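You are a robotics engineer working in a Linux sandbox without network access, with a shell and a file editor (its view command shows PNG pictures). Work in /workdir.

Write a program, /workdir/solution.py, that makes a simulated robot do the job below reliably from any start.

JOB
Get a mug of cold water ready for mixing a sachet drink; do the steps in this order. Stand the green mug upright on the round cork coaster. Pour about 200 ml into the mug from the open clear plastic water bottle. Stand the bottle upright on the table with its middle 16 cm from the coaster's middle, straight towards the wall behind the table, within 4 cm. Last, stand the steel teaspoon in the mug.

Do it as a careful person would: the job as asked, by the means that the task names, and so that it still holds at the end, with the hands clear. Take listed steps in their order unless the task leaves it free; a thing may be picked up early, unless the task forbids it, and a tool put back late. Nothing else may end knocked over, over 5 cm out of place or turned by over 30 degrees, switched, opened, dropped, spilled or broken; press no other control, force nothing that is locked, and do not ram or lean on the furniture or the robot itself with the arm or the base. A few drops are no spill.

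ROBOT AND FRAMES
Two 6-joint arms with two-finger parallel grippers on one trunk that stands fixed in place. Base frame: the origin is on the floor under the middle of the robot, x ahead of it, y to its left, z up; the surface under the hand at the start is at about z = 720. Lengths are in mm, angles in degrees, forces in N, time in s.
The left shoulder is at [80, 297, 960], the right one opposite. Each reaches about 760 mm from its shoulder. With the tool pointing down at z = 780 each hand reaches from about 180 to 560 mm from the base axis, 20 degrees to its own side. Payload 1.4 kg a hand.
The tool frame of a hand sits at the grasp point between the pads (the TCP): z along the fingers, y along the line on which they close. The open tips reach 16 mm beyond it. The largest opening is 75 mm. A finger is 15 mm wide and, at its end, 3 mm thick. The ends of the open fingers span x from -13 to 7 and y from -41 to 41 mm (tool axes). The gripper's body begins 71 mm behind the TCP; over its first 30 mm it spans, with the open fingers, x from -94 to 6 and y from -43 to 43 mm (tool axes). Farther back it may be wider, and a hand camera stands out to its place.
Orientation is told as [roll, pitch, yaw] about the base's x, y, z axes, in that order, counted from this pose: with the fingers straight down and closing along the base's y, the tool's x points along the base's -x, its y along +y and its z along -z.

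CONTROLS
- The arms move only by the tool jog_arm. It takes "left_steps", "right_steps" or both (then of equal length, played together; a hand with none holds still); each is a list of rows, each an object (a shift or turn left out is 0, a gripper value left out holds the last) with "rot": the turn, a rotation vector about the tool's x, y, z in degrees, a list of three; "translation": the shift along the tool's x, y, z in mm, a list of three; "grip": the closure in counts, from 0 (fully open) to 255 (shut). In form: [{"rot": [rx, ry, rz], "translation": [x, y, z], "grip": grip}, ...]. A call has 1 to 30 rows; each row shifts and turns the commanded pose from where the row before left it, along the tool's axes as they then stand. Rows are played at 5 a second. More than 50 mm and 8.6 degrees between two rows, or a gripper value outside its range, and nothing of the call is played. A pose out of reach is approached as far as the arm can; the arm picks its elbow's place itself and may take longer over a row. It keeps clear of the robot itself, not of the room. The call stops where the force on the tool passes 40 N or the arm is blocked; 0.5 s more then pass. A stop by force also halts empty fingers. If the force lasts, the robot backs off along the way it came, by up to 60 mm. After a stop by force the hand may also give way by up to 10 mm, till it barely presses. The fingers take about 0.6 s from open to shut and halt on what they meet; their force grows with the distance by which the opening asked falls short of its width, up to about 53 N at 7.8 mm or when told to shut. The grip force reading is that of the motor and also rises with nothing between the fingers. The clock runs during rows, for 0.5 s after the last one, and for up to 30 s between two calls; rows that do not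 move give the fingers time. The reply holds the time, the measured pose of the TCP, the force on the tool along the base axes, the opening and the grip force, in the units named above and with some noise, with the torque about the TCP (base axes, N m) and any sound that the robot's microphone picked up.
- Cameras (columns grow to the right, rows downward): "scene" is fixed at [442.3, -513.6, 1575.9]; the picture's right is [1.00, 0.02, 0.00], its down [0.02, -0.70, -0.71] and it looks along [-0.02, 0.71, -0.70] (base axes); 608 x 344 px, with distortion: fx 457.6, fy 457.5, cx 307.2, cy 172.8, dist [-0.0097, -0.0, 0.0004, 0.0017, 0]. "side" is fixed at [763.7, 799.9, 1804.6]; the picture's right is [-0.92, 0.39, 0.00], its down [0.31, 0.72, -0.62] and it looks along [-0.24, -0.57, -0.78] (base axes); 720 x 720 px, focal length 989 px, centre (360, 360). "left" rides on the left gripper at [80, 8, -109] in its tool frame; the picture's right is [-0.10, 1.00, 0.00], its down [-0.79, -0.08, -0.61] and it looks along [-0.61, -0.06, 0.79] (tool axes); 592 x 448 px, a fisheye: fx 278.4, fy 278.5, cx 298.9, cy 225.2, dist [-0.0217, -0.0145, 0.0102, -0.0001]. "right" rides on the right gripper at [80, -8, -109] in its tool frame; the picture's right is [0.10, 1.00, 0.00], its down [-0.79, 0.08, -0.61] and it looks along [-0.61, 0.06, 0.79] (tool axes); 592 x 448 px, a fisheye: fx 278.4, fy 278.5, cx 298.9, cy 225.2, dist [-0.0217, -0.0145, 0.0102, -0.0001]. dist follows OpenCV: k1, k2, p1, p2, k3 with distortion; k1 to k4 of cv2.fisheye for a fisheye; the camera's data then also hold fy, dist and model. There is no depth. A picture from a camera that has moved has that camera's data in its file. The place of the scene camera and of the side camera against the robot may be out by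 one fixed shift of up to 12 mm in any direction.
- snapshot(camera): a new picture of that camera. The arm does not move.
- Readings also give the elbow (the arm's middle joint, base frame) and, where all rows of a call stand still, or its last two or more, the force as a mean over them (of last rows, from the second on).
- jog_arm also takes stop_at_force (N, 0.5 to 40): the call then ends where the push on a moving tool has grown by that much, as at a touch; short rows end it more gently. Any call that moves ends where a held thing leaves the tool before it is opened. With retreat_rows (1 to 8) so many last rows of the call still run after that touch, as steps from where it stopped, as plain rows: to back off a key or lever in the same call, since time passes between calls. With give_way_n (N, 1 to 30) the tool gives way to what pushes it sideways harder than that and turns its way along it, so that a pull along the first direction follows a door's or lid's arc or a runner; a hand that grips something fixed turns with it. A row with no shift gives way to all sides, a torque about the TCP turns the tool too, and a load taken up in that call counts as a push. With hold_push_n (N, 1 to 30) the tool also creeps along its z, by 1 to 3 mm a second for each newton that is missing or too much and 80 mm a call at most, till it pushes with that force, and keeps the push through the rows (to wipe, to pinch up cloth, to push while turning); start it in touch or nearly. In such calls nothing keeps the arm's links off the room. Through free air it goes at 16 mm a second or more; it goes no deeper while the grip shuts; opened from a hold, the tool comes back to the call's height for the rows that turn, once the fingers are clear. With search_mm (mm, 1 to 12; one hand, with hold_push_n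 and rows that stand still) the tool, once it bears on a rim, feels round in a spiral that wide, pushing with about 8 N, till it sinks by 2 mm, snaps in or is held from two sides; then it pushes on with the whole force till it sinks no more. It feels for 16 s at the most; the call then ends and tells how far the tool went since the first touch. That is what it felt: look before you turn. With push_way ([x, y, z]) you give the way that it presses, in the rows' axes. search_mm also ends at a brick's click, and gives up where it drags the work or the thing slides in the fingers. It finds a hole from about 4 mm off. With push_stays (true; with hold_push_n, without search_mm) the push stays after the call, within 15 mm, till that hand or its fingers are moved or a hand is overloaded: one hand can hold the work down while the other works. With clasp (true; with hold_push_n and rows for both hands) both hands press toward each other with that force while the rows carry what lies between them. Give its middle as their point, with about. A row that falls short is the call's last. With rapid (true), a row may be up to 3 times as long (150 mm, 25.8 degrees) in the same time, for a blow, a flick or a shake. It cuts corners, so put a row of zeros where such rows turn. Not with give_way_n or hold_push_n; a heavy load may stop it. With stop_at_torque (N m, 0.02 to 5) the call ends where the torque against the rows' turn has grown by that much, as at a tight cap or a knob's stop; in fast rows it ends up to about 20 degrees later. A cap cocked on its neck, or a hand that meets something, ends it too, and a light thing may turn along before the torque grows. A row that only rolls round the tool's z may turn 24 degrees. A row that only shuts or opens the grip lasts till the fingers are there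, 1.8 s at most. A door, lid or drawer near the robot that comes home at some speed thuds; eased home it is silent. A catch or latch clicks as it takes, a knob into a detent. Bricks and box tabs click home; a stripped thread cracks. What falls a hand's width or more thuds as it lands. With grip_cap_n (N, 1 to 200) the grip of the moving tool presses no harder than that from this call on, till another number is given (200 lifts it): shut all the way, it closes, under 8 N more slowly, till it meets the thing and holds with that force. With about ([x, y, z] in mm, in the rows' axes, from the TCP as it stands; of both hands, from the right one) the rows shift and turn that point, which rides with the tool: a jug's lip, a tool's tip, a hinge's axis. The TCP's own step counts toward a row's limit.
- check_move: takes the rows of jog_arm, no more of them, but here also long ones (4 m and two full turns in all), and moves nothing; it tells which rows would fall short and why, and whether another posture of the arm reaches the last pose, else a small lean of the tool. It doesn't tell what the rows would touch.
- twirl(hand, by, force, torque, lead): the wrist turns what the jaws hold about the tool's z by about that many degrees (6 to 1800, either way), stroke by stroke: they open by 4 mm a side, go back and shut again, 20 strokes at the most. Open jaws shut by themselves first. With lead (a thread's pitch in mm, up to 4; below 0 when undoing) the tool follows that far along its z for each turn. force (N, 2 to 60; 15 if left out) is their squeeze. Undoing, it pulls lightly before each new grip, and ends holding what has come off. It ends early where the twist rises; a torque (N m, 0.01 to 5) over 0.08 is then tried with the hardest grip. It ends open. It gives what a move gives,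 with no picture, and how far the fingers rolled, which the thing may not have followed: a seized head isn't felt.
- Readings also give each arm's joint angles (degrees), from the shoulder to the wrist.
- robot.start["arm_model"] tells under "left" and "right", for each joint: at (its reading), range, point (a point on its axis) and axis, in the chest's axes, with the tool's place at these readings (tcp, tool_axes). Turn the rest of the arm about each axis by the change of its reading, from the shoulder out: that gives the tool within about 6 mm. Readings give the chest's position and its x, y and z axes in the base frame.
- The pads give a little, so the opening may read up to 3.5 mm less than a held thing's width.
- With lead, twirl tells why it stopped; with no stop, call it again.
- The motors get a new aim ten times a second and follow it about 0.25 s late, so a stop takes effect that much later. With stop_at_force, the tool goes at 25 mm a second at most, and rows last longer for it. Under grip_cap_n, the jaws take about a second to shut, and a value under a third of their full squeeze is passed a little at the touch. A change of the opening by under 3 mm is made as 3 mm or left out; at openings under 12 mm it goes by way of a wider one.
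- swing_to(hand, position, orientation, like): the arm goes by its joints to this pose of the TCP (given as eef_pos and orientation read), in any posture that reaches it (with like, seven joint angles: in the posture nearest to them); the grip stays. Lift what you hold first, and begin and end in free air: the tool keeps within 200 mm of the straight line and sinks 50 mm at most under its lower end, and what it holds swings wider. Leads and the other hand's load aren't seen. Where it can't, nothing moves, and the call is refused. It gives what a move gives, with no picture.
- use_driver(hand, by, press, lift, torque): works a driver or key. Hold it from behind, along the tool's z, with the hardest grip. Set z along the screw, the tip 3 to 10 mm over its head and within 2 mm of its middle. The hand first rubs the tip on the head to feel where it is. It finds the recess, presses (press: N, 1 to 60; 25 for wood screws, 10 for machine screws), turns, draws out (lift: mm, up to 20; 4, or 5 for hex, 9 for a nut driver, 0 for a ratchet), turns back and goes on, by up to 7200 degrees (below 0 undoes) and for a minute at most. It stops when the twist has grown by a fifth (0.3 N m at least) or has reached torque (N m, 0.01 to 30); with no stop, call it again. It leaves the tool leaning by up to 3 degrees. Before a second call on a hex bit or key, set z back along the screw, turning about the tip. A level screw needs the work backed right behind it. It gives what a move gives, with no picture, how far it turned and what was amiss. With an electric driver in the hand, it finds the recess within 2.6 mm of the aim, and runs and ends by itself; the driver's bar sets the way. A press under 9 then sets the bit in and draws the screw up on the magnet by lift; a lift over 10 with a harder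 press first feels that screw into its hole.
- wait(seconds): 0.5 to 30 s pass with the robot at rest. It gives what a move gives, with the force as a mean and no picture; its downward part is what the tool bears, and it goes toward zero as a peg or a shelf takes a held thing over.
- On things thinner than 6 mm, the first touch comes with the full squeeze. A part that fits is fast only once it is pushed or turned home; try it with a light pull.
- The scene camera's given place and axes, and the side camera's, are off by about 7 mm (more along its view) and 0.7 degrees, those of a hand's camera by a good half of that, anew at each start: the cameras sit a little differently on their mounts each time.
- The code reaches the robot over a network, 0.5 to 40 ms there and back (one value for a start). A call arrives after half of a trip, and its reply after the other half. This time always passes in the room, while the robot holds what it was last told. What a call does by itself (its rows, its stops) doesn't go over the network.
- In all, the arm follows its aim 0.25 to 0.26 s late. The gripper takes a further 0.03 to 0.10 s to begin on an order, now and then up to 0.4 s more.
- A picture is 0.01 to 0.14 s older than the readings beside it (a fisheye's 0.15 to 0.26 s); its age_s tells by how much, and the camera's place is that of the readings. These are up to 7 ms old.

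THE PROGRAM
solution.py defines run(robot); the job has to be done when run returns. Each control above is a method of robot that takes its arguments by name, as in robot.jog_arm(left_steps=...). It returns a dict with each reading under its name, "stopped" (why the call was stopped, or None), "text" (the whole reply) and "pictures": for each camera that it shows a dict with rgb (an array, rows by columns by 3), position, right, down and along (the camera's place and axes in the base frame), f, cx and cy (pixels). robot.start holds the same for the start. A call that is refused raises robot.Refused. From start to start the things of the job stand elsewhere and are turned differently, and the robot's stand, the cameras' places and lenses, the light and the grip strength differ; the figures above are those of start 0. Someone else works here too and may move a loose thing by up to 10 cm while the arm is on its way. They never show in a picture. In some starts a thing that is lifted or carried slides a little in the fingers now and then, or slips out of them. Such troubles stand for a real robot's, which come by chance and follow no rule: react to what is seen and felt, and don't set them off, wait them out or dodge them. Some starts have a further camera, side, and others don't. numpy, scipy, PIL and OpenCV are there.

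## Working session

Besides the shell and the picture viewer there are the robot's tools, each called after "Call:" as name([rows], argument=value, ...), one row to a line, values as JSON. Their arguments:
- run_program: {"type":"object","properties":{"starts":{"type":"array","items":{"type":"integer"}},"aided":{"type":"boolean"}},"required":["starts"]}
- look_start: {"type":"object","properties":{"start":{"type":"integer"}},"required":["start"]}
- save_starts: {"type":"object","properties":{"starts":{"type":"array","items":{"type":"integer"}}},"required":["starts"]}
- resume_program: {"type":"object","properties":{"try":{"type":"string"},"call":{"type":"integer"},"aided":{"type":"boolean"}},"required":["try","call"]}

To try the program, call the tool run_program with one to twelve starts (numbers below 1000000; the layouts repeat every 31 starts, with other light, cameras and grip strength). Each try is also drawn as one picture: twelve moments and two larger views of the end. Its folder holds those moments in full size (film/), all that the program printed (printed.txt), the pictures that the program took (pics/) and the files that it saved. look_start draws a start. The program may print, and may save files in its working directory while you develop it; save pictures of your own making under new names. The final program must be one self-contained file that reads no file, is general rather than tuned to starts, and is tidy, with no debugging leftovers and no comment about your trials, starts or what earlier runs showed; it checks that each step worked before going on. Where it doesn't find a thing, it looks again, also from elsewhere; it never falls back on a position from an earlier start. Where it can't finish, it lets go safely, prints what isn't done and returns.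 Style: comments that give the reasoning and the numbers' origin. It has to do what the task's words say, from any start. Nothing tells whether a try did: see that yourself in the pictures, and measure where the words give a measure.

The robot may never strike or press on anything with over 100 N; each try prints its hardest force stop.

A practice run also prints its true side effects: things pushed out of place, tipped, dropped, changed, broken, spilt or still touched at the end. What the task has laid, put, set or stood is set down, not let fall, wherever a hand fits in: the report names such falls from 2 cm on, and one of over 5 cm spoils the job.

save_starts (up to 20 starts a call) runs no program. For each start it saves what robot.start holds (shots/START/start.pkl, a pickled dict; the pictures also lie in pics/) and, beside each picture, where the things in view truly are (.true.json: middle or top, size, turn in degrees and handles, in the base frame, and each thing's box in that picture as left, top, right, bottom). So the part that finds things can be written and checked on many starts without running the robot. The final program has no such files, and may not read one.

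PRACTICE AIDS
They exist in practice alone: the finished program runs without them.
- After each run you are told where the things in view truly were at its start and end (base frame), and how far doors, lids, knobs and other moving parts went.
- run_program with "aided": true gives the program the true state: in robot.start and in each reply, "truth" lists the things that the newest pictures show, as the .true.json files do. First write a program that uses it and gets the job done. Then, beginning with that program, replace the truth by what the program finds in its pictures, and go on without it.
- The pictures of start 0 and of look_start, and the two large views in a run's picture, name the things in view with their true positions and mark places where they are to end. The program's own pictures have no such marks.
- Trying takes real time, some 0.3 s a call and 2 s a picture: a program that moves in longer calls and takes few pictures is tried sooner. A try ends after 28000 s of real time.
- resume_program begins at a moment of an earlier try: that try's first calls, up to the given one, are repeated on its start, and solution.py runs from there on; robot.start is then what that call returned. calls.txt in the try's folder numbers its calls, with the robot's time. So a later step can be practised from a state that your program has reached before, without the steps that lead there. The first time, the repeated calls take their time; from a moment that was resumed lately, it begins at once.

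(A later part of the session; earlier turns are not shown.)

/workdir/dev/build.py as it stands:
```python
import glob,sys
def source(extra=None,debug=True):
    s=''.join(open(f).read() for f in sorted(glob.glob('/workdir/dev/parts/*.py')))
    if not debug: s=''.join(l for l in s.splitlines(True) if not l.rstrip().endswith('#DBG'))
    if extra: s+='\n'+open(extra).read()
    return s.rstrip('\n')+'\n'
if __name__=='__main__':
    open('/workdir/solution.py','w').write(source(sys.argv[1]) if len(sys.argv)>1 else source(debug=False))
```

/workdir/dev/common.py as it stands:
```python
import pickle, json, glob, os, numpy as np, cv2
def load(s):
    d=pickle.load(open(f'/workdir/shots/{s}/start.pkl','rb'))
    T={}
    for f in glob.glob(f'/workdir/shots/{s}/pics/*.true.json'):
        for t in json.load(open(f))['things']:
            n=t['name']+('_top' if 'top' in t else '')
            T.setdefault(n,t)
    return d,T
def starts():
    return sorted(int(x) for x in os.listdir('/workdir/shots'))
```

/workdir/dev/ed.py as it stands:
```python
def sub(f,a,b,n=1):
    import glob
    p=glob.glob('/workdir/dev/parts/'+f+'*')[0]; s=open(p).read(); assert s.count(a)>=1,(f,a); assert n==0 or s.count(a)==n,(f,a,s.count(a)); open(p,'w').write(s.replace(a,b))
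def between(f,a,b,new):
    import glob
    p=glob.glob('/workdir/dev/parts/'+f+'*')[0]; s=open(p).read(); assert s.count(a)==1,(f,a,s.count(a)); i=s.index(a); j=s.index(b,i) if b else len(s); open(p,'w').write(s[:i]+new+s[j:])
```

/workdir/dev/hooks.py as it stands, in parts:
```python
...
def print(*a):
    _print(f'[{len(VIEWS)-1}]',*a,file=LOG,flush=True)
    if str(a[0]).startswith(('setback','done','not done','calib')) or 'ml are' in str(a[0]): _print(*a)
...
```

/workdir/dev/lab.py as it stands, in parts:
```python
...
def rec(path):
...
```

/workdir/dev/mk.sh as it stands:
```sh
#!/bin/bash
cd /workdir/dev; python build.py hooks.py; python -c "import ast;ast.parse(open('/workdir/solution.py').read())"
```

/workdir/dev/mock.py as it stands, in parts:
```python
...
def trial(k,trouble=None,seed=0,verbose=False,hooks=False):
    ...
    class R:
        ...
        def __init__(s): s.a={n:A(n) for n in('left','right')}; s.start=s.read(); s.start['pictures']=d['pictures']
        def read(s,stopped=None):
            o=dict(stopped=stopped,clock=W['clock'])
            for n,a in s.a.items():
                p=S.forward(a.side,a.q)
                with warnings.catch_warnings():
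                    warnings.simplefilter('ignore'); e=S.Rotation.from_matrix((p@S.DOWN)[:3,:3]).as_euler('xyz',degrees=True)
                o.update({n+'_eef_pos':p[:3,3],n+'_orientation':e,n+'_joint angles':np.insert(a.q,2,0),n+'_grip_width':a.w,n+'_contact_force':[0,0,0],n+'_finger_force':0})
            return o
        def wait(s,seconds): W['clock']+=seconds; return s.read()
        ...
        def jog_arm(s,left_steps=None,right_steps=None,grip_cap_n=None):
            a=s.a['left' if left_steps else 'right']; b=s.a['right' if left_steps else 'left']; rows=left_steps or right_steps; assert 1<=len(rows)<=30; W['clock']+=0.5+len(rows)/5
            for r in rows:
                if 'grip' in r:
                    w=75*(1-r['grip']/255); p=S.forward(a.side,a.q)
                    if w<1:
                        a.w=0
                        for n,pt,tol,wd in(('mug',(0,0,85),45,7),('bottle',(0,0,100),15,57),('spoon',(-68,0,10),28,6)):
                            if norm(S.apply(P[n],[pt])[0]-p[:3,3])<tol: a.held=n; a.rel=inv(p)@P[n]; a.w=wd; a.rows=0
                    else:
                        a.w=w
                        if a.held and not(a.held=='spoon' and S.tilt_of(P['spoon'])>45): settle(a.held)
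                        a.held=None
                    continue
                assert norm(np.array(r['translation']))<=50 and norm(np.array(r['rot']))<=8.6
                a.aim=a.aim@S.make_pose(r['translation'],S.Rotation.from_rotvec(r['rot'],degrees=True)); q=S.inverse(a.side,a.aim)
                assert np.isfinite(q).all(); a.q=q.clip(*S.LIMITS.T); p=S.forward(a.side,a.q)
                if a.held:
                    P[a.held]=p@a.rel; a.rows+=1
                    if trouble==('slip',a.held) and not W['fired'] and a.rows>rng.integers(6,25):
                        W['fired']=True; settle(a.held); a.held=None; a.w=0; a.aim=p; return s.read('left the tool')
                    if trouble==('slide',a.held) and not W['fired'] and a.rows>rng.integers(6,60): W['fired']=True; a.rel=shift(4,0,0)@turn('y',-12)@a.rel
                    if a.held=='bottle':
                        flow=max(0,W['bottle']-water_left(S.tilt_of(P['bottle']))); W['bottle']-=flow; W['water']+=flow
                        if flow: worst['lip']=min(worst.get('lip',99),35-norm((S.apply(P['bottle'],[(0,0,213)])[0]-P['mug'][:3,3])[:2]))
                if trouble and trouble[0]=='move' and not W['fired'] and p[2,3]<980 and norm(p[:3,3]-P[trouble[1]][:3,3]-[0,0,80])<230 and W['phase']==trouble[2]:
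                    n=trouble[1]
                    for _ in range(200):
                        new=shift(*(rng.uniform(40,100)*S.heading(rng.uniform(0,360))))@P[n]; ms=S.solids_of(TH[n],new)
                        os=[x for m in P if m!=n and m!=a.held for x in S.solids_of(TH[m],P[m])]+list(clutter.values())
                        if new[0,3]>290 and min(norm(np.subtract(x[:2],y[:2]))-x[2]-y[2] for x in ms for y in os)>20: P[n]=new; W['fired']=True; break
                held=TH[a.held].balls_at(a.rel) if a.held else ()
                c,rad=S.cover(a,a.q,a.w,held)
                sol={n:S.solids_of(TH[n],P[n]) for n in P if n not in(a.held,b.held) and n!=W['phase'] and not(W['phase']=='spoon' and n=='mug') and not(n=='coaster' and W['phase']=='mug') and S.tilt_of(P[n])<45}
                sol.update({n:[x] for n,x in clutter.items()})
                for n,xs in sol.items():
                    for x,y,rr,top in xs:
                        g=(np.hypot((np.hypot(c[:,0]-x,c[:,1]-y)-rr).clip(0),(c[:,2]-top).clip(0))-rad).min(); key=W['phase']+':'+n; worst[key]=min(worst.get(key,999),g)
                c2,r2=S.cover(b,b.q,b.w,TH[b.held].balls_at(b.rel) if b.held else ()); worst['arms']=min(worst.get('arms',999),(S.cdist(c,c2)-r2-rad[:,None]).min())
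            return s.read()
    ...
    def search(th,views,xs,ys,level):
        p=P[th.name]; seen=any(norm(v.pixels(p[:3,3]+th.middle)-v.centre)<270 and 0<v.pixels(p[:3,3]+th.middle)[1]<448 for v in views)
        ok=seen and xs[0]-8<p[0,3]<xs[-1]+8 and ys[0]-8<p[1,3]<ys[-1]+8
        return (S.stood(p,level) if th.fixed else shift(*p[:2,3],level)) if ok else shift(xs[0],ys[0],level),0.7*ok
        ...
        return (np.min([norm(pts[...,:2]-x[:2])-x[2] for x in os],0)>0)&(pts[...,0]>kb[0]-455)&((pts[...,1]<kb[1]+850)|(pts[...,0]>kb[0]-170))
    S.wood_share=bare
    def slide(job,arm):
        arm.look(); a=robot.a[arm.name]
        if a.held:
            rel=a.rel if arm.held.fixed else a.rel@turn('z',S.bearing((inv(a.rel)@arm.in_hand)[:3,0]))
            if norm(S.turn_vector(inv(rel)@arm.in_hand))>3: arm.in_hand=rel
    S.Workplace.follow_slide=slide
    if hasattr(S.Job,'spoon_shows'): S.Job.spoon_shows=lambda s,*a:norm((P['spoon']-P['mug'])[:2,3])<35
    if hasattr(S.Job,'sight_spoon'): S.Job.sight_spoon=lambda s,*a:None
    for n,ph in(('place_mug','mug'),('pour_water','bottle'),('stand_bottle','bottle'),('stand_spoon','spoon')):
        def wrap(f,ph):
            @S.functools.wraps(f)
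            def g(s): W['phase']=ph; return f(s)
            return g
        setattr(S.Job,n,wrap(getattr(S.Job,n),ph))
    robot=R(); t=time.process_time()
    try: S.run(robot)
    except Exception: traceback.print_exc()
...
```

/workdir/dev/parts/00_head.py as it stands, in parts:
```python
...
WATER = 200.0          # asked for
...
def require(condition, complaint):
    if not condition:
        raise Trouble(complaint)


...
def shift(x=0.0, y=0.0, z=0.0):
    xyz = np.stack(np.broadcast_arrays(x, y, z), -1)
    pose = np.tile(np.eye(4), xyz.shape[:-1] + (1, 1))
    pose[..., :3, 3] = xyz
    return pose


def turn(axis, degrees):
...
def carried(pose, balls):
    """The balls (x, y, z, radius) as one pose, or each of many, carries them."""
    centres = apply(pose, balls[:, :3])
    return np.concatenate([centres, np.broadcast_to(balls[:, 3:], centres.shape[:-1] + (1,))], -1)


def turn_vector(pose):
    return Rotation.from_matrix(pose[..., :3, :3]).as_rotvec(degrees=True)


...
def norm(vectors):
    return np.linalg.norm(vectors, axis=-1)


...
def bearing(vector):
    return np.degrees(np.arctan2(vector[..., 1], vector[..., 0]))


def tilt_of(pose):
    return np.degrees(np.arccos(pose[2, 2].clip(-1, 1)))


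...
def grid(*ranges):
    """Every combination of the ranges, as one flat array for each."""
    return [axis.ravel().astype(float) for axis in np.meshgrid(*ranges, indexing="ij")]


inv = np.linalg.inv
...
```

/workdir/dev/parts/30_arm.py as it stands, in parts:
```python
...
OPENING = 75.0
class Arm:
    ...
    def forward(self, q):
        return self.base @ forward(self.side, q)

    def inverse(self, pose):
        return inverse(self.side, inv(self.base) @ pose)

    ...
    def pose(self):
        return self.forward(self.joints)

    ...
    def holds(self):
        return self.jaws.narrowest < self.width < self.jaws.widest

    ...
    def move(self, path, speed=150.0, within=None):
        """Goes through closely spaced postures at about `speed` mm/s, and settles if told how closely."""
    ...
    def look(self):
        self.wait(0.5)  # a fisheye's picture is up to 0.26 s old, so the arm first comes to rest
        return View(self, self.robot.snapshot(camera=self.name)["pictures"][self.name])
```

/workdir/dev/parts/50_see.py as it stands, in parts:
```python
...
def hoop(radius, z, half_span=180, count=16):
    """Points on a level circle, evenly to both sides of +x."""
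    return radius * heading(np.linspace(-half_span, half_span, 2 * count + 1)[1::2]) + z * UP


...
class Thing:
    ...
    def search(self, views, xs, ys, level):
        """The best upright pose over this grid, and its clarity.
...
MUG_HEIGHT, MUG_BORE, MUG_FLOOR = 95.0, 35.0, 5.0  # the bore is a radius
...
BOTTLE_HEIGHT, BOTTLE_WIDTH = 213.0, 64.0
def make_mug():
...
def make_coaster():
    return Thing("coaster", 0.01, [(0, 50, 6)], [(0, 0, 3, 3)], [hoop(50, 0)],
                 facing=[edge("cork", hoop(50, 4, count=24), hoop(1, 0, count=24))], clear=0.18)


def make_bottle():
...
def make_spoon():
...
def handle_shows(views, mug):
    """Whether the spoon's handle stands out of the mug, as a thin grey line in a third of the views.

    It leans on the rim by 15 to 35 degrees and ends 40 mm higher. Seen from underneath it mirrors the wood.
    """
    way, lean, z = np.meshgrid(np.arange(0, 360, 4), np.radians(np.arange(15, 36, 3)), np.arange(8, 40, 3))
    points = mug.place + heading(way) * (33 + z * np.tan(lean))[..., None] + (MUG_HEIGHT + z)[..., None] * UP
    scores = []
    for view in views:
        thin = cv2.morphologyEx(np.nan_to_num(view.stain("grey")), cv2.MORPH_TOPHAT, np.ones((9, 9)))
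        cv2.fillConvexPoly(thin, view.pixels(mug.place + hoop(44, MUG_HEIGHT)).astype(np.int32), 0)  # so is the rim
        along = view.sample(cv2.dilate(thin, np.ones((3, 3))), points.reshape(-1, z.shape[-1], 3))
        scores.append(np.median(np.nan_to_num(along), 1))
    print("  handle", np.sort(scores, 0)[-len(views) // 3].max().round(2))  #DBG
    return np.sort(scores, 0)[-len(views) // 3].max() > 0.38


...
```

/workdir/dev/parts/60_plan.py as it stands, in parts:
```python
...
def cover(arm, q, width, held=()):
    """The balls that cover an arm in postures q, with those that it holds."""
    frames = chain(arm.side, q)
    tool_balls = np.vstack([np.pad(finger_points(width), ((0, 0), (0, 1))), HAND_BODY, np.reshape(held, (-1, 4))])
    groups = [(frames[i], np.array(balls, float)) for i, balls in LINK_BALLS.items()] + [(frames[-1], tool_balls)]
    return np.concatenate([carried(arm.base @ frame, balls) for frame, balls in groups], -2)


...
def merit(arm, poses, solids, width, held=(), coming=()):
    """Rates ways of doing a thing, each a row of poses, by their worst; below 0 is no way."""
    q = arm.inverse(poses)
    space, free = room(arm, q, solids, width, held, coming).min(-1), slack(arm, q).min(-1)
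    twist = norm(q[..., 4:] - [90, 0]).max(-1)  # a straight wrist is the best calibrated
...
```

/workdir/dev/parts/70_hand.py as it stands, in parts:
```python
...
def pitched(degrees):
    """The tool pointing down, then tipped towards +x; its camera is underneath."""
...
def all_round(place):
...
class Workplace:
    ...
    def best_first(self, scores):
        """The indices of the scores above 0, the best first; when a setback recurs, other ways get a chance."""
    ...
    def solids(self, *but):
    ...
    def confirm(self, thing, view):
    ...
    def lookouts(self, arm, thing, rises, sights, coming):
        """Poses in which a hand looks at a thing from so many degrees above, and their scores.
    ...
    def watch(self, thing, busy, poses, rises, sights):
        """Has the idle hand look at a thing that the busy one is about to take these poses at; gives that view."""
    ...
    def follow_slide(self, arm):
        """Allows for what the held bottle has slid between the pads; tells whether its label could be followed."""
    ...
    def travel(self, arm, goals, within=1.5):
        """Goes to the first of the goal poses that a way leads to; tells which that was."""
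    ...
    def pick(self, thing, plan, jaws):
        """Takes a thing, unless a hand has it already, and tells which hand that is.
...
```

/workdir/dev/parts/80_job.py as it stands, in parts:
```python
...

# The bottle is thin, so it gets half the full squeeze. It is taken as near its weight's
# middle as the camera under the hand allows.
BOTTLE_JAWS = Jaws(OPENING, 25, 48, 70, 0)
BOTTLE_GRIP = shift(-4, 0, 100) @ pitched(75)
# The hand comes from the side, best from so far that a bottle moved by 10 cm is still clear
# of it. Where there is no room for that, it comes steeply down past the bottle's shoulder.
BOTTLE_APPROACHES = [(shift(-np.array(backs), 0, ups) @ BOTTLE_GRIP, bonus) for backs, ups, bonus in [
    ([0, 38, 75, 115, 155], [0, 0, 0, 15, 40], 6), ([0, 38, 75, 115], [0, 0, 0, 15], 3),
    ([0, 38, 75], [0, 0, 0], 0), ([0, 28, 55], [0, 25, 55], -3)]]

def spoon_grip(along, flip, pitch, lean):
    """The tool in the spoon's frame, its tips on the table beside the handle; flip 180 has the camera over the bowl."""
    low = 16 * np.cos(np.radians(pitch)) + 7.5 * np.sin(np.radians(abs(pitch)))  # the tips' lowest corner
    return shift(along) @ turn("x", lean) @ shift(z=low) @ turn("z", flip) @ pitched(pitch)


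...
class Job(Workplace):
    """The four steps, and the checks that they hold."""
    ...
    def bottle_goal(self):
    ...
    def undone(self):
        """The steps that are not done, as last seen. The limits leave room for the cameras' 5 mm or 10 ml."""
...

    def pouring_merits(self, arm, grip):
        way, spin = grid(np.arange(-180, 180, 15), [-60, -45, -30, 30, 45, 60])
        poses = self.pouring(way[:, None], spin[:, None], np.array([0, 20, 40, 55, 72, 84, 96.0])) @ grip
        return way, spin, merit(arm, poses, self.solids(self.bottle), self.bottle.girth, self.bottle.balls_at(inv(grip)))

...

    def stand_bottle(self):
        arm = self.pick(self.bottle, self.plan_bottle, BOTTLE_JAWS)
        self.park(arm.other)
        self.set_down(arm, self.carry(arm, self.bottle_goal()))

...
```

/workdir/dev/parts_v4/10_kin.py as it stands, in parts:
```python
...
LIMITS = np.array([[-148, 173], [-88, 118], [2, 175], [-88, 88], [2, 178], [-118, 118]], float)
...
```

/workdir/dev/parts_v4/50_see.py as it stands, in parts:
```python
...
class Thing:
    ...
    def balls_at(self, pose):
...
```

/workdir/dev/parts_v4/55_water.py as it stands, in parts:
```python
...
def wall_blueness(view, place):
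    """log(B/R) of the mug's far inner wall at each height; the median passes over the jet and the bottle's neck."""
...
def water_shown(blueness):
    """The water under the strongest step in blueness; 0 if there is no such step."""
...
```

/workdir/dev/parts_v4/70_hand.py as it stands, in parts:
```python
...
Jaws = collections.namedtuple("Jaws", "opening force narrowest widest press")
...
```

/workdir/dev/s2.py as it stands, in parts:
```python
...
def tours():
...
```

```bash
cd /workdir/dev; python - <<'E'
from ed import *
between('80','# The bottle is thin','# The hand comes from the side','''# The bottle is thin, so it gets half the full squeeze. It is taken as near its weight's
# middle as the camera under the hand and the palm behind its neck allow.
BOTTLE_JAWS = Jaws(OPENING, 25, 48, 70, 0)
BOTTLE_GRIP = shift(-4, 0, 80) @ pitched(67)
''')
sub('80','''

def spoon_grip(''','''POURING_TILTS = np.array([0, 20, 40, 55, 72, 96, 84.0])  # to plan with; at the last, water flows
# From these angles above the mug, its far wall shows down to the first 60 ml.
WATER_WATCH = (50, 56), np.vstack([hoop(-MUG_BORE, z, 70, count=4) for z in (30, 57)])


def spoon_grip(''')
between('80','    def pouring_merits(','    def stand_bottle(','''    def pouring_merits(self, arm, poses, grip):
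        return merit(arm, poses @ grip, self.solids(self.bottle), BOTTLE_WIDTH, carried(inv(grip), self.bottle.balls))

    def plan_pour(self, arm, grip):
        """Headings and spins to pour with, and their scores, which take in how well the other hand can watch.

        With more spin the palm comes too near the mug; with less, the weight turns the bottle between the pads.
        """
        ways, spins = grid(np.arange(-180, 180, 15), [-45, -30, 30, 45])
        poses = self.pouring(ways[:, None], spins[:, None], POURING_TILTS)
        scores = self.pouring_merits(arm, poses, grip) + 0.1 * (abs(spins) - 45)
        for k in np.flatnonzero(scores > 0):
            coming = cover(arm, arm.inverse(poses[k] @ grip), BOTTLE_WIDTH, carried(inv(grip), self.bottle.balls))
            _, watching = self.lookouts(arm.other, self.mug, *WATER_WATCH, coming)
            scores[k] = min(scores[k], watching.max(initial=0) - 65)  # a free view scores about 100
        return ways, spins, scores

    def plan_bottle(self):
        others = self.solids(self.bottle)
        for arm in self.arms:
            pouring = self.plan_pour(arm, BOTTLE_GRIP)[2].max() + 5 if self.pour_water in self.undone() else np.inf
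            for stations, bonus in BOTTLE_APPROACHES:
                picks, puts = (all_round(place)[:, None] @ stations for place in (self.bottle.place, self.bottle_goal()))
                later = min(pouring, merit(arm, puts[:, :3], others, OPENING).max())
                scores = merit(arm, picks, others, OPENING)
                scores = np.minimum(scores, later) + 0.1 * scores + bonus
                yield from ((score, arm, poses) for score, poses in zip(scores, picks))

    def bottle_grip(self, arm):
        """Looks how the bottle sits in the hand; gives the tool's pose in its frame, with its x along the fingers."""
        require(self.follow_slide(arm), "the bottle's label is not to be made out")
        return turn("z", -bearing(inv(arm.in_hand)[:3, 2])) @ inv(arm.in_hand)

    def pour_water(self):
        """Tilts the bottle bit by bit while the other hand's camera reads the waterline in the mug."""
        arm = self.pick(self.bottle, self.plan_bottle, BOTTLE_JAWS)
        grip = self.bottle_grip(arm)
        ways, spins, scores = self.plan_pour(arm, grip)
        starts = self.pouring(ways, spins, 0 * ways) @ grip
        order = self.best_first(scores + 8 - 0.02 * norm(turn_vector(inv(arm.pose) @ starts))
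                                - 0.01 * norm(starts[:, :3, 3] - arm.pose[:3, 3]))
        k = order[self.travel(arm, starts[order])]
        print("pour", ways[k], spins[k], round(scores[k]))  #DBG
        tilted = functools.partial(self.pouring, ways[k], spins[k])
        view = self.watch(self.mug, arm, tilted(POURING_TILTS) @ grip, *WATER_WATCH)
        dry = 0 if self.water else np.nan_to_num(wall_blueness(view, self.mug.place))
        full = self.bottle.mass + self.water / 1000

        def tip(start, end, speed, within=None):
            tilts = np.linspace(start, end, 2 + int(abs(end - start) / 2))[1:]
            arm.move(arm.inverse(tilted(tilts) @ grip), speed, within)
            return end

        def read_water():
            view = arm.other.look()
            self.confirm(self.mug, view)
            water = water_shown(wall_blueness(view, self.mug.place) - dry)
            print(f"  tilt {tilt:.1f} {tilt_of(arm.pose @ arm.in_hand):.1f} water {water:.0f}")  #DBG
            require(water > self.water - 40, "the waterline is not to be seen")
            self.water, self.bottle.mass = water, full - water / 1000

        tilt = 0.0
        try:
            read_water()
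            while self.water < WATER - 6:
                # Even a brimful bottle gives less than 100 ml by 70 degrees, and a half-full one
                # 60 ml by 91. Each degree gives 20 to 24 ml, within 3 s. At 100 it is empty.
                require(tilt < (100 if self.water else 91), "the water does not come, or is not to be seen")
                if tilt < 65:
                    tilt = tip(tilt, 45 if tilt < 30 else 70, 100, within=1.5)
                else:
                    tilt = tip(tilt, tilt + np.clip((WATER - self.water) / 28, 0.5, 2.5), 20)
                slid = self.bottle_grip(arm)
                require(self.pouring_merits(arm, tilted(POURING_TILTS), slid) > 0, "the bottle has slid too far")
                tilt, grip = tilt + tilt_of(arm.pose @ inv(slid)) - tilt_of(arm.pose @ inv(grip)), slid
                arm.wait(2.0)
                read_water()
        finally:
            if arm.holds():
                tilt = tip(tilt, 0, 80)
        read_water()
        print(f"{self.water:.0f} ml are in the mug")

''')
s=open('mock.py').read()
s=s.replace("o=dict(stopped=stopped,clock=W['clock'])","o=dict(stopped=stopped,clock=W['clock'],text=text)").replace("def read(s,stopped=None):","def read(s,stopped=None,text=''):")
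s=s.replace("assert np.isfinite(q).all(); a.q=q.clip(*S.LIMITS.T); p=S.forward(a.side,a.q)","assert np.isfinite(q).all(); a.q=q.clip(*S.LIMITS.T); p=S.forward(a.side,a.q)\n                if abs(q-a.q).max()>1: a.aim=p; return s.read(None,'out of reach')")
s=s.replace("('bottle',(0,0,100),15,57)","('bottle',(0,0,S.BOTTLE_GRIP[2,3]),15,57)")
s=s.replace("held=TH[a.held].balls_at(a.rel) if a.held else ()\n                c,rad=S.cover(a,a.q,a.w,held)","held=S.carried(a.rel,TH[a.held].balls) if a.held else ()\n                c=S.cover(a,a.q,a.w,held); c,rad=c[:,:3],c[:,3]")
s=s.replace("c2,r2=S.cover(b,b.q,b.w,TH[b.held].balls_at(b.rel) if b.held else ());","c2=S.cover(b,b.q,b.w,S.carried(b.rel,TH[b.held].balls) if b.held else ()); c2,r2=c2[:,:3],c2[:,3];")
s=s.replace("ok=seen and xs[0]","ok=seen and S.tilt_of(p)<45 and xs[0]")
s=s.replace("if norm(S.turn_vector(inv(rel)@arm.in_hand))>3: arm.in_hand=rel\n","if norm(S.turn_vector(inv(rel)@arm.in_hand))>3: arm.in_hand=rel\n        return True\n")
s=s.replace("""    if hasattr(S.Job,'spoon_shows'): S.Job.spoon_shows=lambda s,*a:norm((P['spoon']-P['mug'])[:2,3])<35
    if hasattr(S.Job,'sight_spoon'): S.Job.sight_spoon=lambda s,*a:None
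""","""    S.handle_shows=lambda *a:norm((P['spoon']-P['mug'])[:2,3])<35
    S.Label=lambda *a:1
""")
s=s.replace("a.rel=shift(4,0,0)@turn('y',-12)@a.rel","a.rel=shift(5,0,0)@turn('y',-9)@a.rel")
open('mock.py','w').write(s)
E
export OMP_NUM_THREADS=1 OPENBLAS_NUM_THREADS=1; (python mock.py "range(0,31,2)" None > m1.txt 2>&1 &  python mock.py "range(1,31,2)" None > m2.txt 2>&1; wait); cat m1.txt m2.txt | cut -c1-250
```

```text
0 ok  (0, 203, 0, 2) t 338 pics 78 cpu 14  {} []
2 ok  (0, 194, 0, 2) t 337 pics 78 cpu 11  {'mug:bottle': 7} []
4 ok  (0, 197, 0, 2) t 339 pics 76 cpu 13  {} []
6 ok  (0, 201, 0, 2) t 338 pics 76 cpu 10  {} []
8 ok  (0, 196, 0, 2) t 335 pics 76 cpu 9  {} []
10 ok  (0, 197, 0, 2) t 330 pics 76 cpu 9  {'arms': 21} []
12 ok  (0, 194, 0, 2) t 393 pics 86 cpu 15  {} []
14 ok  (0, 195, 0, 2) t 335 pics 76 cpu 13  {} []
16 ok  (0, 201, 0, 2) t 385 pics 86 cpu 15  {} []
18 ok  (0, 197, 0, 2) t 339 pics 78 cpu 11  {} []
20 ok  (0, 195, 0, 2) t 336 pics 77 cpu 11  {} []
22 ok  (0, 196, 0, 2) t 342 pics 76 cpu 12  {} []
24 ok  (0, 196, 0, 2) t 387 pics 86 cpu 14  {} []
26 ok  (0, 200, 0, 2) t 333 pics 78 cpu 11  {} []
28 ok  (0, 195, 0, 2) t 384 pics 84 cpu 16  {} []
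30 ok  (0, 205, 0, 2) t 345 pics 78 cpu 9  {} []
1 ok  (0, 200, 0, 2) t 333 pics 78 cpu 11  {} []
3 ok  (0, 201, 0, 2) t 339 pics 80 cpu 11  {} []
5 ok  (0, 194, 0, 2) t 389 pics 84 cpu 14  {} []
7 ok  (0, 203, 0, 2) t 401 pics 84 cpu 12  {} []
9 ok  (0, 195, 0, 2) t 335 pics 76 cpu 9  {} []
11 ok  (0, 202, 0, 2) t 341 pics 80 cpu 15  {} []
13 ok  (0, 195, 0, 2) t 380 pics 82 cpu 14  {} []
15 ok  (0, 204, 0, 2) t 346 pics 76 cpu 16  {} []
17 ok  (0, 195, 0, 2) t 332 pics 74 cpu 14  {} []
19 ok  (0, 197, 0, 2) t 334 pics 78 cpu 11  {} []
21 ok  (0, 205, 0, 2) t 349 pics 78 cpu 11  {} []
23 ok  (0, 204, 0, 2) t 336 pics 78 cpu 13  {'arms': 18} []
25 ok  (0, 203, 0, 2) t 341 pics 79 cpu 9  {} []
27 ok  (0, 204, 0, 2) t 337 pics 77 cpu 13  {'spoon:bottle': 8} []
29 ok  (0, 201, 0, 2) t 348 pics 80 cpu 16  {} []
```

```bash
cd /workdir/dev; cat > q4.py <<'E'
from s2 import *
import time
V=tours()
groups={}
for k,v in V.items():
    if v.extra['tag']!='look_round': continue
    key=(k[0],'spoon' in v.extra['things'],tuple(v.extra['things']['mug'][:3,3].round(2)),)
    groups.setdefault(key,[]).append((k[1],v))
for key,g in groups.items():
  for vs in ([[v for _,v in g][:20]] if len(g)<20 else [[v for _,v in g][:20],[g[i][1] for i in(2,7,9,12,17,19)]]):
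    m=make_mug(); m.pose=shift(*key[2]); print(key[:2],g[0][0],len(vs),end=''); handle_shows(vs,m)
    if not key[1]:
        t=time.time(); sp=make_spoon(); p,c=sp.search(vs,np.arange(200,850,7),np.arange(-550,600,7),720); print('     false spoon',p[:3,3],round(c,2),round(time.time()-t,1))
E
python q4.py; cat > q5.py <<'E'
from lab import *
import time
TH=dict(mug=make_mug(),coaster=make_coaster(),bottle=make_bottle(),spoon=make_spoon())
import re
for r in sys.argv[1:]:
    D,arms,V=rec(r); o=[]
    for l in open(f'/workdir/runs/{r}/log.txt'):
        m=re.match(r'\[(\d+)\]\s+spot (\w+) (\w) 1 ',l)
        if not m: continue
        v=V[int(m[1])]; th=TH[m[2]]; p0=v.extra['things'][m[2]]
        if v.extra['held'] or (int(m[1])>39 and m[2]=='mug' and int(m[1])%5): continue
        res=[]
        for reach in(40,130):
            st=np.arange(-reach,reach+1,5); t=time.time(); p,c=th.search([v],p0[0,3]+st,p0[1,3]+st,726 if p0[2,3]>723.5 and m[2]=='mug' else 720); res.append((p,c,time.time()-t))
        d=norm((res[0][0]-res[1][0])[:2,3])
        o.append(f'{m[1]}{m[2][0]}:{res[1][1]*100:.0f}'+(f'(!{d:.0f}/{res[0][1]*100:.0f})' if d>3 else ''))
    print(r,*o,'t %.1f'%res[1][2]); del D,arms,V
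E
python q5.py 016_start0 016_start1 016_start2 016_start5
```

```text
('60', True) 28 6  handle 0.13
('60', True) 61 3  handle 0.21
('60', True) 69 20  handle 0.0
('60', True) 69 6  handle 0.11
('60', True) 122 20  handle 0.0
('60', True) 122 6  handle 0.12
('60', True) 142 20  handle 0.0
('60', True) 142 6  handle 0.14
('60', True) 162 20  handle 0.0
('60', True) 162 6  handle 0.11
('60', False) 191 20  handle 0.66
     false spoon [600.04 125.86 720.  ] 0.2 2.7
('60', False) 191 6  handle 0.66
     false spoon [ 774.15 -424.48  720.  ] 0.23 0.8
('60', False) 211 20  handle 0.64
     false spoon [600.86 124.63 720.  ] 0.2 2.7
('60', False) 211 6  handle 0.64
     false spoon [ 776.95 -426.69  720.  ] 0.2 0.8
('60', False) 231 20  handle 0.71
     false spoon [600.13 125.83 720.  ] 0.2 2.6
('60', False) 231 6  handle 0.62
     false spoon [ 779.  -430.8  720. ] 0.21 0.8
('61', True) 28 6  handle 0.07
('61', True) 69 6  handle 0.2
('61', False) 84 6  handle 0.76
     false spoon [523.08  28.7  720.  ] 0.25 0.8
('62', True) 28 6  handle 0.11
('62', True) 34 6  handle 0.15
('62', True) 46 6  handle 0.12
('62', True) 85 6  handle 0.18
('62', False) 100 6  handle 0.51
     false spoon [ 669.09 -312.7   720.  ] 0.17 0.9
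('65', True) 28 6  handle 0.05
('65', True) 36 6  handle 0.04
('65', True) 46 20  handle 0.01
('65', True) 46 6  handle 0.02
('65', True) 77 9  handle 0.11
016_start0 22m:65 23m:69 26c:50 34b:45 35b:51 36b:47 37b:42 38b:44 50m:56 60m:50 65m:38 89b:47 90b:43 91b:40 95m:64 105m:63 115m:64 120m:62 182s:89 183s:91 t 0.1
016_start1 22m:69 23m:69 26c:40 34b:34 35b:41 36b:41 37b:41 38b:51 50m:66 60m:65 75s:95 76s:75 t 0.1
016_start2 22m:43 23m:49 26c:52 40m:71 44c:44 52b:27 53b:35 54b:40 55b:44 56b:47 60m:63 70m:64 80m:65 91s:91 92s:92 t 0.1
016_start5 22m:77 23m:71 26c:45 34b:43 35b:46 42b:42 43b:47 44b:37 45b:38 66b:49 67b:37 68b:32 t 0.3
```

```bash
cd /workdir/dev; python - <<'E'
from ed import *
sub('50','.max() > 0.38','.max() > 0.35  # an empty mug gives 0.2 at most, a spoon 0.5 or more')
E
./mk.sh
```

```text
(no output)
```

Call:
run_program(starts=[0,5,7,12,13,16], aided=true)

```text
start 0: the program ran to its end; ended at 521 s after 371 calls; force stops 0; side effects: none; picture: runs/017_start0/film.png
truly, at the start (base frame, mm): mug middle [603.0, 147.0, 767.0], turned 125.0 degrees; coaster top [465.0, 122.0, 726.0], turned -90.0 degrees; water bottle middle [446.0, -44.0, 826.0], turned 159.0 degrees; pale worktable top top [628.0, -340.0, 720.0], turned -90.0 degrees; teaspoon middle [403.0, 314.0, 727.0], turned -82.0 degrees; lid middle [550.0, -250.0, 726.0], turned -90.0 degrees; coaster middle [465.0, 122.0, 723.0], turned -90.0 degrees; kettle base middle [730.0, -480.0, 732.0], turned -90.0 degrees; drink sachet middle [604.0, -649.0, 725.0], turned 82.0 degrees; kettle lid middle [830.0, -298.0, 926.0], turned to -0.0 degrees (shut 0.0, open 78.0); electric kettle middle [830.0, -333.0, 829.0], turned -90.0 degrees; kettle switch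 middle [830.0, -404.0, 937.0], turned to 0.0 degrees (shut 0.0, open 14.0)
truly, at the end (base frame, mm): mug middle [458.0, 129.0, 773.0], turned 97.0 degrees; coaster top [465.0, 122.0, 726.0], turned -90.0 degrees; water bottle middle [619.0, 120.0, 826.0], turned 145.0 degrees; pale worktable top top [628.0, -340.0, 720.0], turned -90.0 degrees; teaspoon middle [477.0, 101.0, 795.0], turned 155.0 degrees
truly, parts that move: kettle lid turns from 0 (shut) to 78 (open) degrees: -0 at the start, -0 to -0 on the way, -0 at the end; kettle switch turns from 0 (shut) to 14 (open) degrees: 0 at the start, 0 to 0 on the way, 0 at the end
calibrated on 3723 matches, 0.31 px left over
192 ml are in the mug
done: the mug is 6 mm off the coaster's middle, the bottle 11 mm off its place

start 5: the program ran to its end; ended at 881 s after 630 calls; force stops 0; side effects: none; picture: runs/017_start5/film.png
truly, at the start (base frame, mm): mug middle [637.0, -152.0, 767.0], turned -102.0 degrees; coaster top [464.0, -83.0, 726.0], turned -90.0 degrees; water bottle middle [504.0, -232.0, 826.0], turned -103.0 degrees; pale worktable top top [677.0, -340.0, 720.0], turned -90.0 degrees; teaspoon middle [506.0, 84.0, 727.0], turned 99.0 degrees; coaster middle [464.0, -83.0, 723.0], turned -90.0 degrees; lid middle [600.0, -250.0, 726.0], turned -90.0 degrees
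truly, at the end (base frame, mm): mug middle [720.0, -173.0, 767.0], turned -104.0 degrees; coaster top [464.0, -83.0, 726.0], turned -90.0 degrees; water bottle middle [504.0, -232.0, 826.0], turned -103.0 degrees; pale worktable top top [677.0, -340.0, 720.0], turned -90.0 degrees; teaspoon middle [506.0, 84.0, 727.0], turned 99.0 degrees
truly, parts that move: kettle switch turns from 0 (shut) to 14 (open) degrees: 0 at the start, 0 to 0 on the way, 0 at the end; kettle lid turns from 0 (shut) to 78 (open) degrees: -0 at the start, -0 to -0 on the way, -0 at the end
calibrated on 3712 matches, 0.38 px left over
setback: the mug has been moved
setback: the right arm was stopped: stopped in row 19 (right hand): the arm was blocked; the commanded pose is now the measured one
setback: the right arm was stopped: stopped in row 23 (right hand): the arm was blocked; the commanded pose is now the measured one
setback: the mug has been moved
setback: the right arm was stopped: stopped in row 22 (right hand): the arm was blocked; the commanded pose is now the measured one
setback: the right arm cannot reach that far
setback: the right arm was stopped: stopped in row 22 (right hand): the arm was blocked; the commanded pose is now the measured one
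setback: the mug has been moved
setback: the right arm cannot reach that far
setback: the mug has been moved
setback: the mug has been moved
setback: the mug has been moved
not done: place mug, pour water, stand bottle, stand spoon

start 7: the program ran to its end; ended at 628 s after 420 calls; force stops 0; side effects: none; picture: runs/017_start7/film.png
truly, at the start (base frame, mm): mug middle [586.0, 266.0, 767.0], turned 4.0 degrees; coaster top [423.0, 259.0, 726.0], turned -90.0 degrees; water bottle middle [436.0, 110.0, 826.0], turned -33.0 degrees; pale worktable top top [628.0, -290.0, 720.0], turned -90.0 degrees; teaspoon middle [588.0, 403.0, 727.0], turned 53.0 degrees; lid middle [550.0, -200.0, 726.0], turned -90.0 degrees; coaster middle [423.0, 259.0, 723.0], turned -90.0 degrees; kettle base middle [730.0, -430.0, 732.0], turned -90.0 degrees; drink sachet middle [604.0, -599.0, 725.0], turned 82.0 degrees; tear strip middle [645.0, -605.0, 725.0], turned 82.0 degrees; kettle lid middle [830.0, -248.0, 926.0], turned to -0.0 degrees (shut 0.0, open 78.0); kettle switch middle [830.0, -354.0, 937.0], turned to 0.0 degrees (shut 0.0, open 14.0); electric kettle middle [830.0, -283.0, 829.0], turned -90.0 degrees
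truly, at the end (base frame, mm): mug middle [440.0, 257.0, 773.0], turned -7.0 degrees; coaster top [423.0, 259.0, 726.0], turned -90.0 degrees; water bottle middle [583.0, 269.0, 826.0], turned -142.0 degrees; pale worktable top top [628.0, -290.0, 720.0], turned -90.0 degrees; teaspoon middle [427.0, 238.0, 796.0], turned 86.0 degrees; coaster middle [423.0, 259.0, 723.0], turned -90.0 degrees
truly, parts that move: kettle lid turns from 0 (shut) to 78 (open) degrees: -0 at the start, -0 to -0 on the way, -0 at the end; kettle switch turns from 0 (shut) to 14 (open) degrees: 0 at the start, 0 to 0 on the way, 0 at the end
calibrated on 2419 matches, 0.34 px left over
200 ml are in the mug
setback: the spoon has been moved
done: the mug is 3 mm off the coaster's middle, the bottle 13 mm off its place

start 12: the program ran to its end; ended at 1285 s after 972 calls; force stops 0; side effects: none; picture: runs/017_start12/film.png
truly, at the start (base frame, mm): mug middle [710.0, -186.0, 767.0], turned 11.0 degrees; coaster top [470.0, -86.0, 726.0], turned -90.0 degrees; water bottle middle [456.0, -352.0, 826.0], turned 164.0 degrees; pale worktable top top [677.0, -290.0, 720.0], turned -90.0 degrees; teaspoon middle [584.0, 83.0, 727.0], turned 155.0 degrees; coaster middle [470.0, -86.0, 723.0], turned -90.0 degrees; lid middle [600.0, -200.0, 726.0], turned -90.0 degrees
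truly, at the end (base frame, mm): mug middle [484.0, -74.0, 773.0], turned 32.0 degrees; coaster top [470.0, -86.0, 726.0], turned -90.0 degrees; water bottle middle [627.0, -89.0, 826.0], turned 180.0 degrees; pale worktable top top [677.0, -290.0, 720.0], turned -90.0 degrees; teaspoon middle [483.0, -95.0, 795.0], turned 131.0 degrees
truly, parts that move: kettle switch turns from 0 (shut) to 14 (open) degrees: 0 at the start, 0 to 0 on the way, 0 at the end; kettle lid turns from 0 (shut) to 78 (open) degrees: -0 at the start, -0 to -0 on the way, -0 at the end
calibrated on 4010 matches, 0.32 px left over
setback: the bottle is not where it was
setback: the bottle is not where it was
setback: the bottle is not where it was
setback: the bottle has been moved
setback: the bottle is not where it was
setback: the bottle is not where it was
208 ml are in the mug
setback: the fingers did not close on the spoon as they should
done: the mug is 3 mm off the coaster's middle, the bottle 2 mm off its place

start 13: the program ran to its end; ended at 709 s after 500 calls; force stops 0; side effects: none; picture: runs/017_start13/film.png
truly, at the start (base frame, mm): mug middle [690.0, -7.0, 767.0], turned 168.0 degrees; coaster top [543.0, 59.0, 726.0], turned -90.0 degrees; water bottle middle [580.0, -94.0, 826.0], turned -2.0 degrees; pale worktable top top [627.0, -290.0, 720.0], turned -90.0 degrees; teaspoon middle [617.0, 299.0, 727.0], turned 104.0 degrees; coaster middle [543.0, 59.0, 723.0], turned -90.0 degrees
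truly, at the end (base frame, mm): mug middle [537.0, 46.0, 773.0], turned -140.0 degrees; coaster top [544.0, 57.0, 726.0], turned -89.0 degrees; water bottle middle [698.0, 52.0, 826.0], turned 14.0 degrees; pale worktable top top [627.0, -290.0, 720.0], turned -90.0 degrees; teaspoon middle [573.0, 54.0, 797.0], turned 144.0 degrees
truly, parts that move: kettle switch turns from 0 (shut) to 14 (open) degrees: 0 at the start, 0 to 0 on the way, 0 at the end; kettle lid turns from 0 (shut) to 78 (open) degrees: -0 at the start, -0 to -0 on the way, -0 at the end
calibrated on 2479 matches, 0.35 px left over
setback: 'place mug' has not worked out
196 ml are in the mug
done: the mug is 10 mm off the coaster's middle, the bottle 11 mm off its place

start 16: the program did not end by itself; ended at 312 s after 208 calls; force stops 0; side effects: water bottle tipped; water bottle broken; water bottle is still touched; picture: runs/017_start16/film.png
truly, at the start (base frame, mm): mug middle [655.0, 29.0, 767.0], turned 138.0 degrees; coaster top [523.0, 69.0, 726.0], turned -90.0 degrees; water bottle middle [492.0, -39.0, 826.0], turned -158.0 degrees; pale worktable top top [627.0, -240.0, 720.0], turned -90.0 degrees; teaspoon middle [521.0, 343.0, 727.0], turned -178.0 degrees; coaster middle [523.0, 69.0, 723.0], turned -90.0 degrees; lid middle [550.0, -150.0, 726.0], turned -90.0 degrees
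truly, at the end (base frame, mm): mug middle [522.0, 74.0, 773.0], turned 97.0 degrees; coaster top [523.0, 69.0, 726.0], turned -90.0 degrees; water bottle middle [408.0, 61.0, 834.0], turned 100.0 degrees; pale worktable top top [627.0, -240.0, 720.0], turned -90.0 degrees; teaspoon middle [521.0, 343.0, 727.0], turned -178.0 degrees; coaster middle [523.0, 69.0, 723.0], turned -90.0 degrees; lid middle [550.0, -150.0, 726.0], turned -90.0 degrees; kettle lid middle [830.0, -198.0, 926.0], turned to -0.0 degrees (shut 0.0, open 78.0); cup middle [751.0, 239.0, 755.0], turned 115.0 degrees; electric kettle middle [830.0, -233.0, 829.0], turned -90.0 degrees; saucer middle [757.0, 227.0, 729.0], turned -90.0 degrees; kettle switch middle [830.0, -304.0, 937.0], turned to 0.0 degrees (shut 0.0, open 14.0)
truly, parts that move: kettle lid turns from 0 (shut) to 78 (open) degrees: -0 at the start, -0 to -0 on the way, -0 at the end; kettle switch turns from 0 (shut) to 14 (open) degrees: 0 at the start, 0 to 0 on the way, 0 at the end
calibrated on 2224 matches, 0.31 px left over
```

```bash
cd /workdir; ls runs | tail -20; ls runs/017_start16; cat runs/017_start16/printed.txt | tail -60; tail -40 runs/017_start16/calls.txt
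```

```text
011_start3
012_start3
013_start0
013_start3
014_start0
014_start3
015_start0
015_start1
015_start2
015_start5
016_start0
016_start1
016_start2
016_start5
017_start0
017_start12
017_start13
017_start16
017_start5
017_start7
calls.txt
film
film.png
log.txt
pics
printed.txt
solution.py
calibrated on 2224 matches, 0.31 px left over
169 256.8 s jog_arm
170 258.1 s jog_arm
171 258.9 s jog_arm
172 259.9 s wait
173 259.9 s snapshot
174 266.6 s jog_arm
175 267.3 s jog_arm
176 273.0 s jog_arm
177 274.0 s wait
178 274.0 s snapshot
179 275.4 s wait
180 275.4 s snapshot
181 279.4 s jog_arm
182 280.1 s jog_arm
183 281.1 s wait
184 281.2 s snapshot
185 284.9 s wait
186 286.0 s wait
187 286.0 s snapshot
188 288.7 s jog_arm
189 289.7 s wait
190 289.7 s snapshot
191 293.4 s wait
192 294.4 s wait
193 294.4 s snapshot
194 296.3 s jog_arm
195 297.3 s wait
196 297.3 s snapshot
197 300.7 s wait
198 301.7 s wait
199 301.7 s snapshot
200 303.8 s jog_arm
201 304.8 s wait
202 304.9 s snapshot
203 308.3 s wait
204 309.3 s wait
205 309.3 s snapshot
206 311.3 s jog_arm
207 312.4 s wait
208 312.4 s snapshot
```

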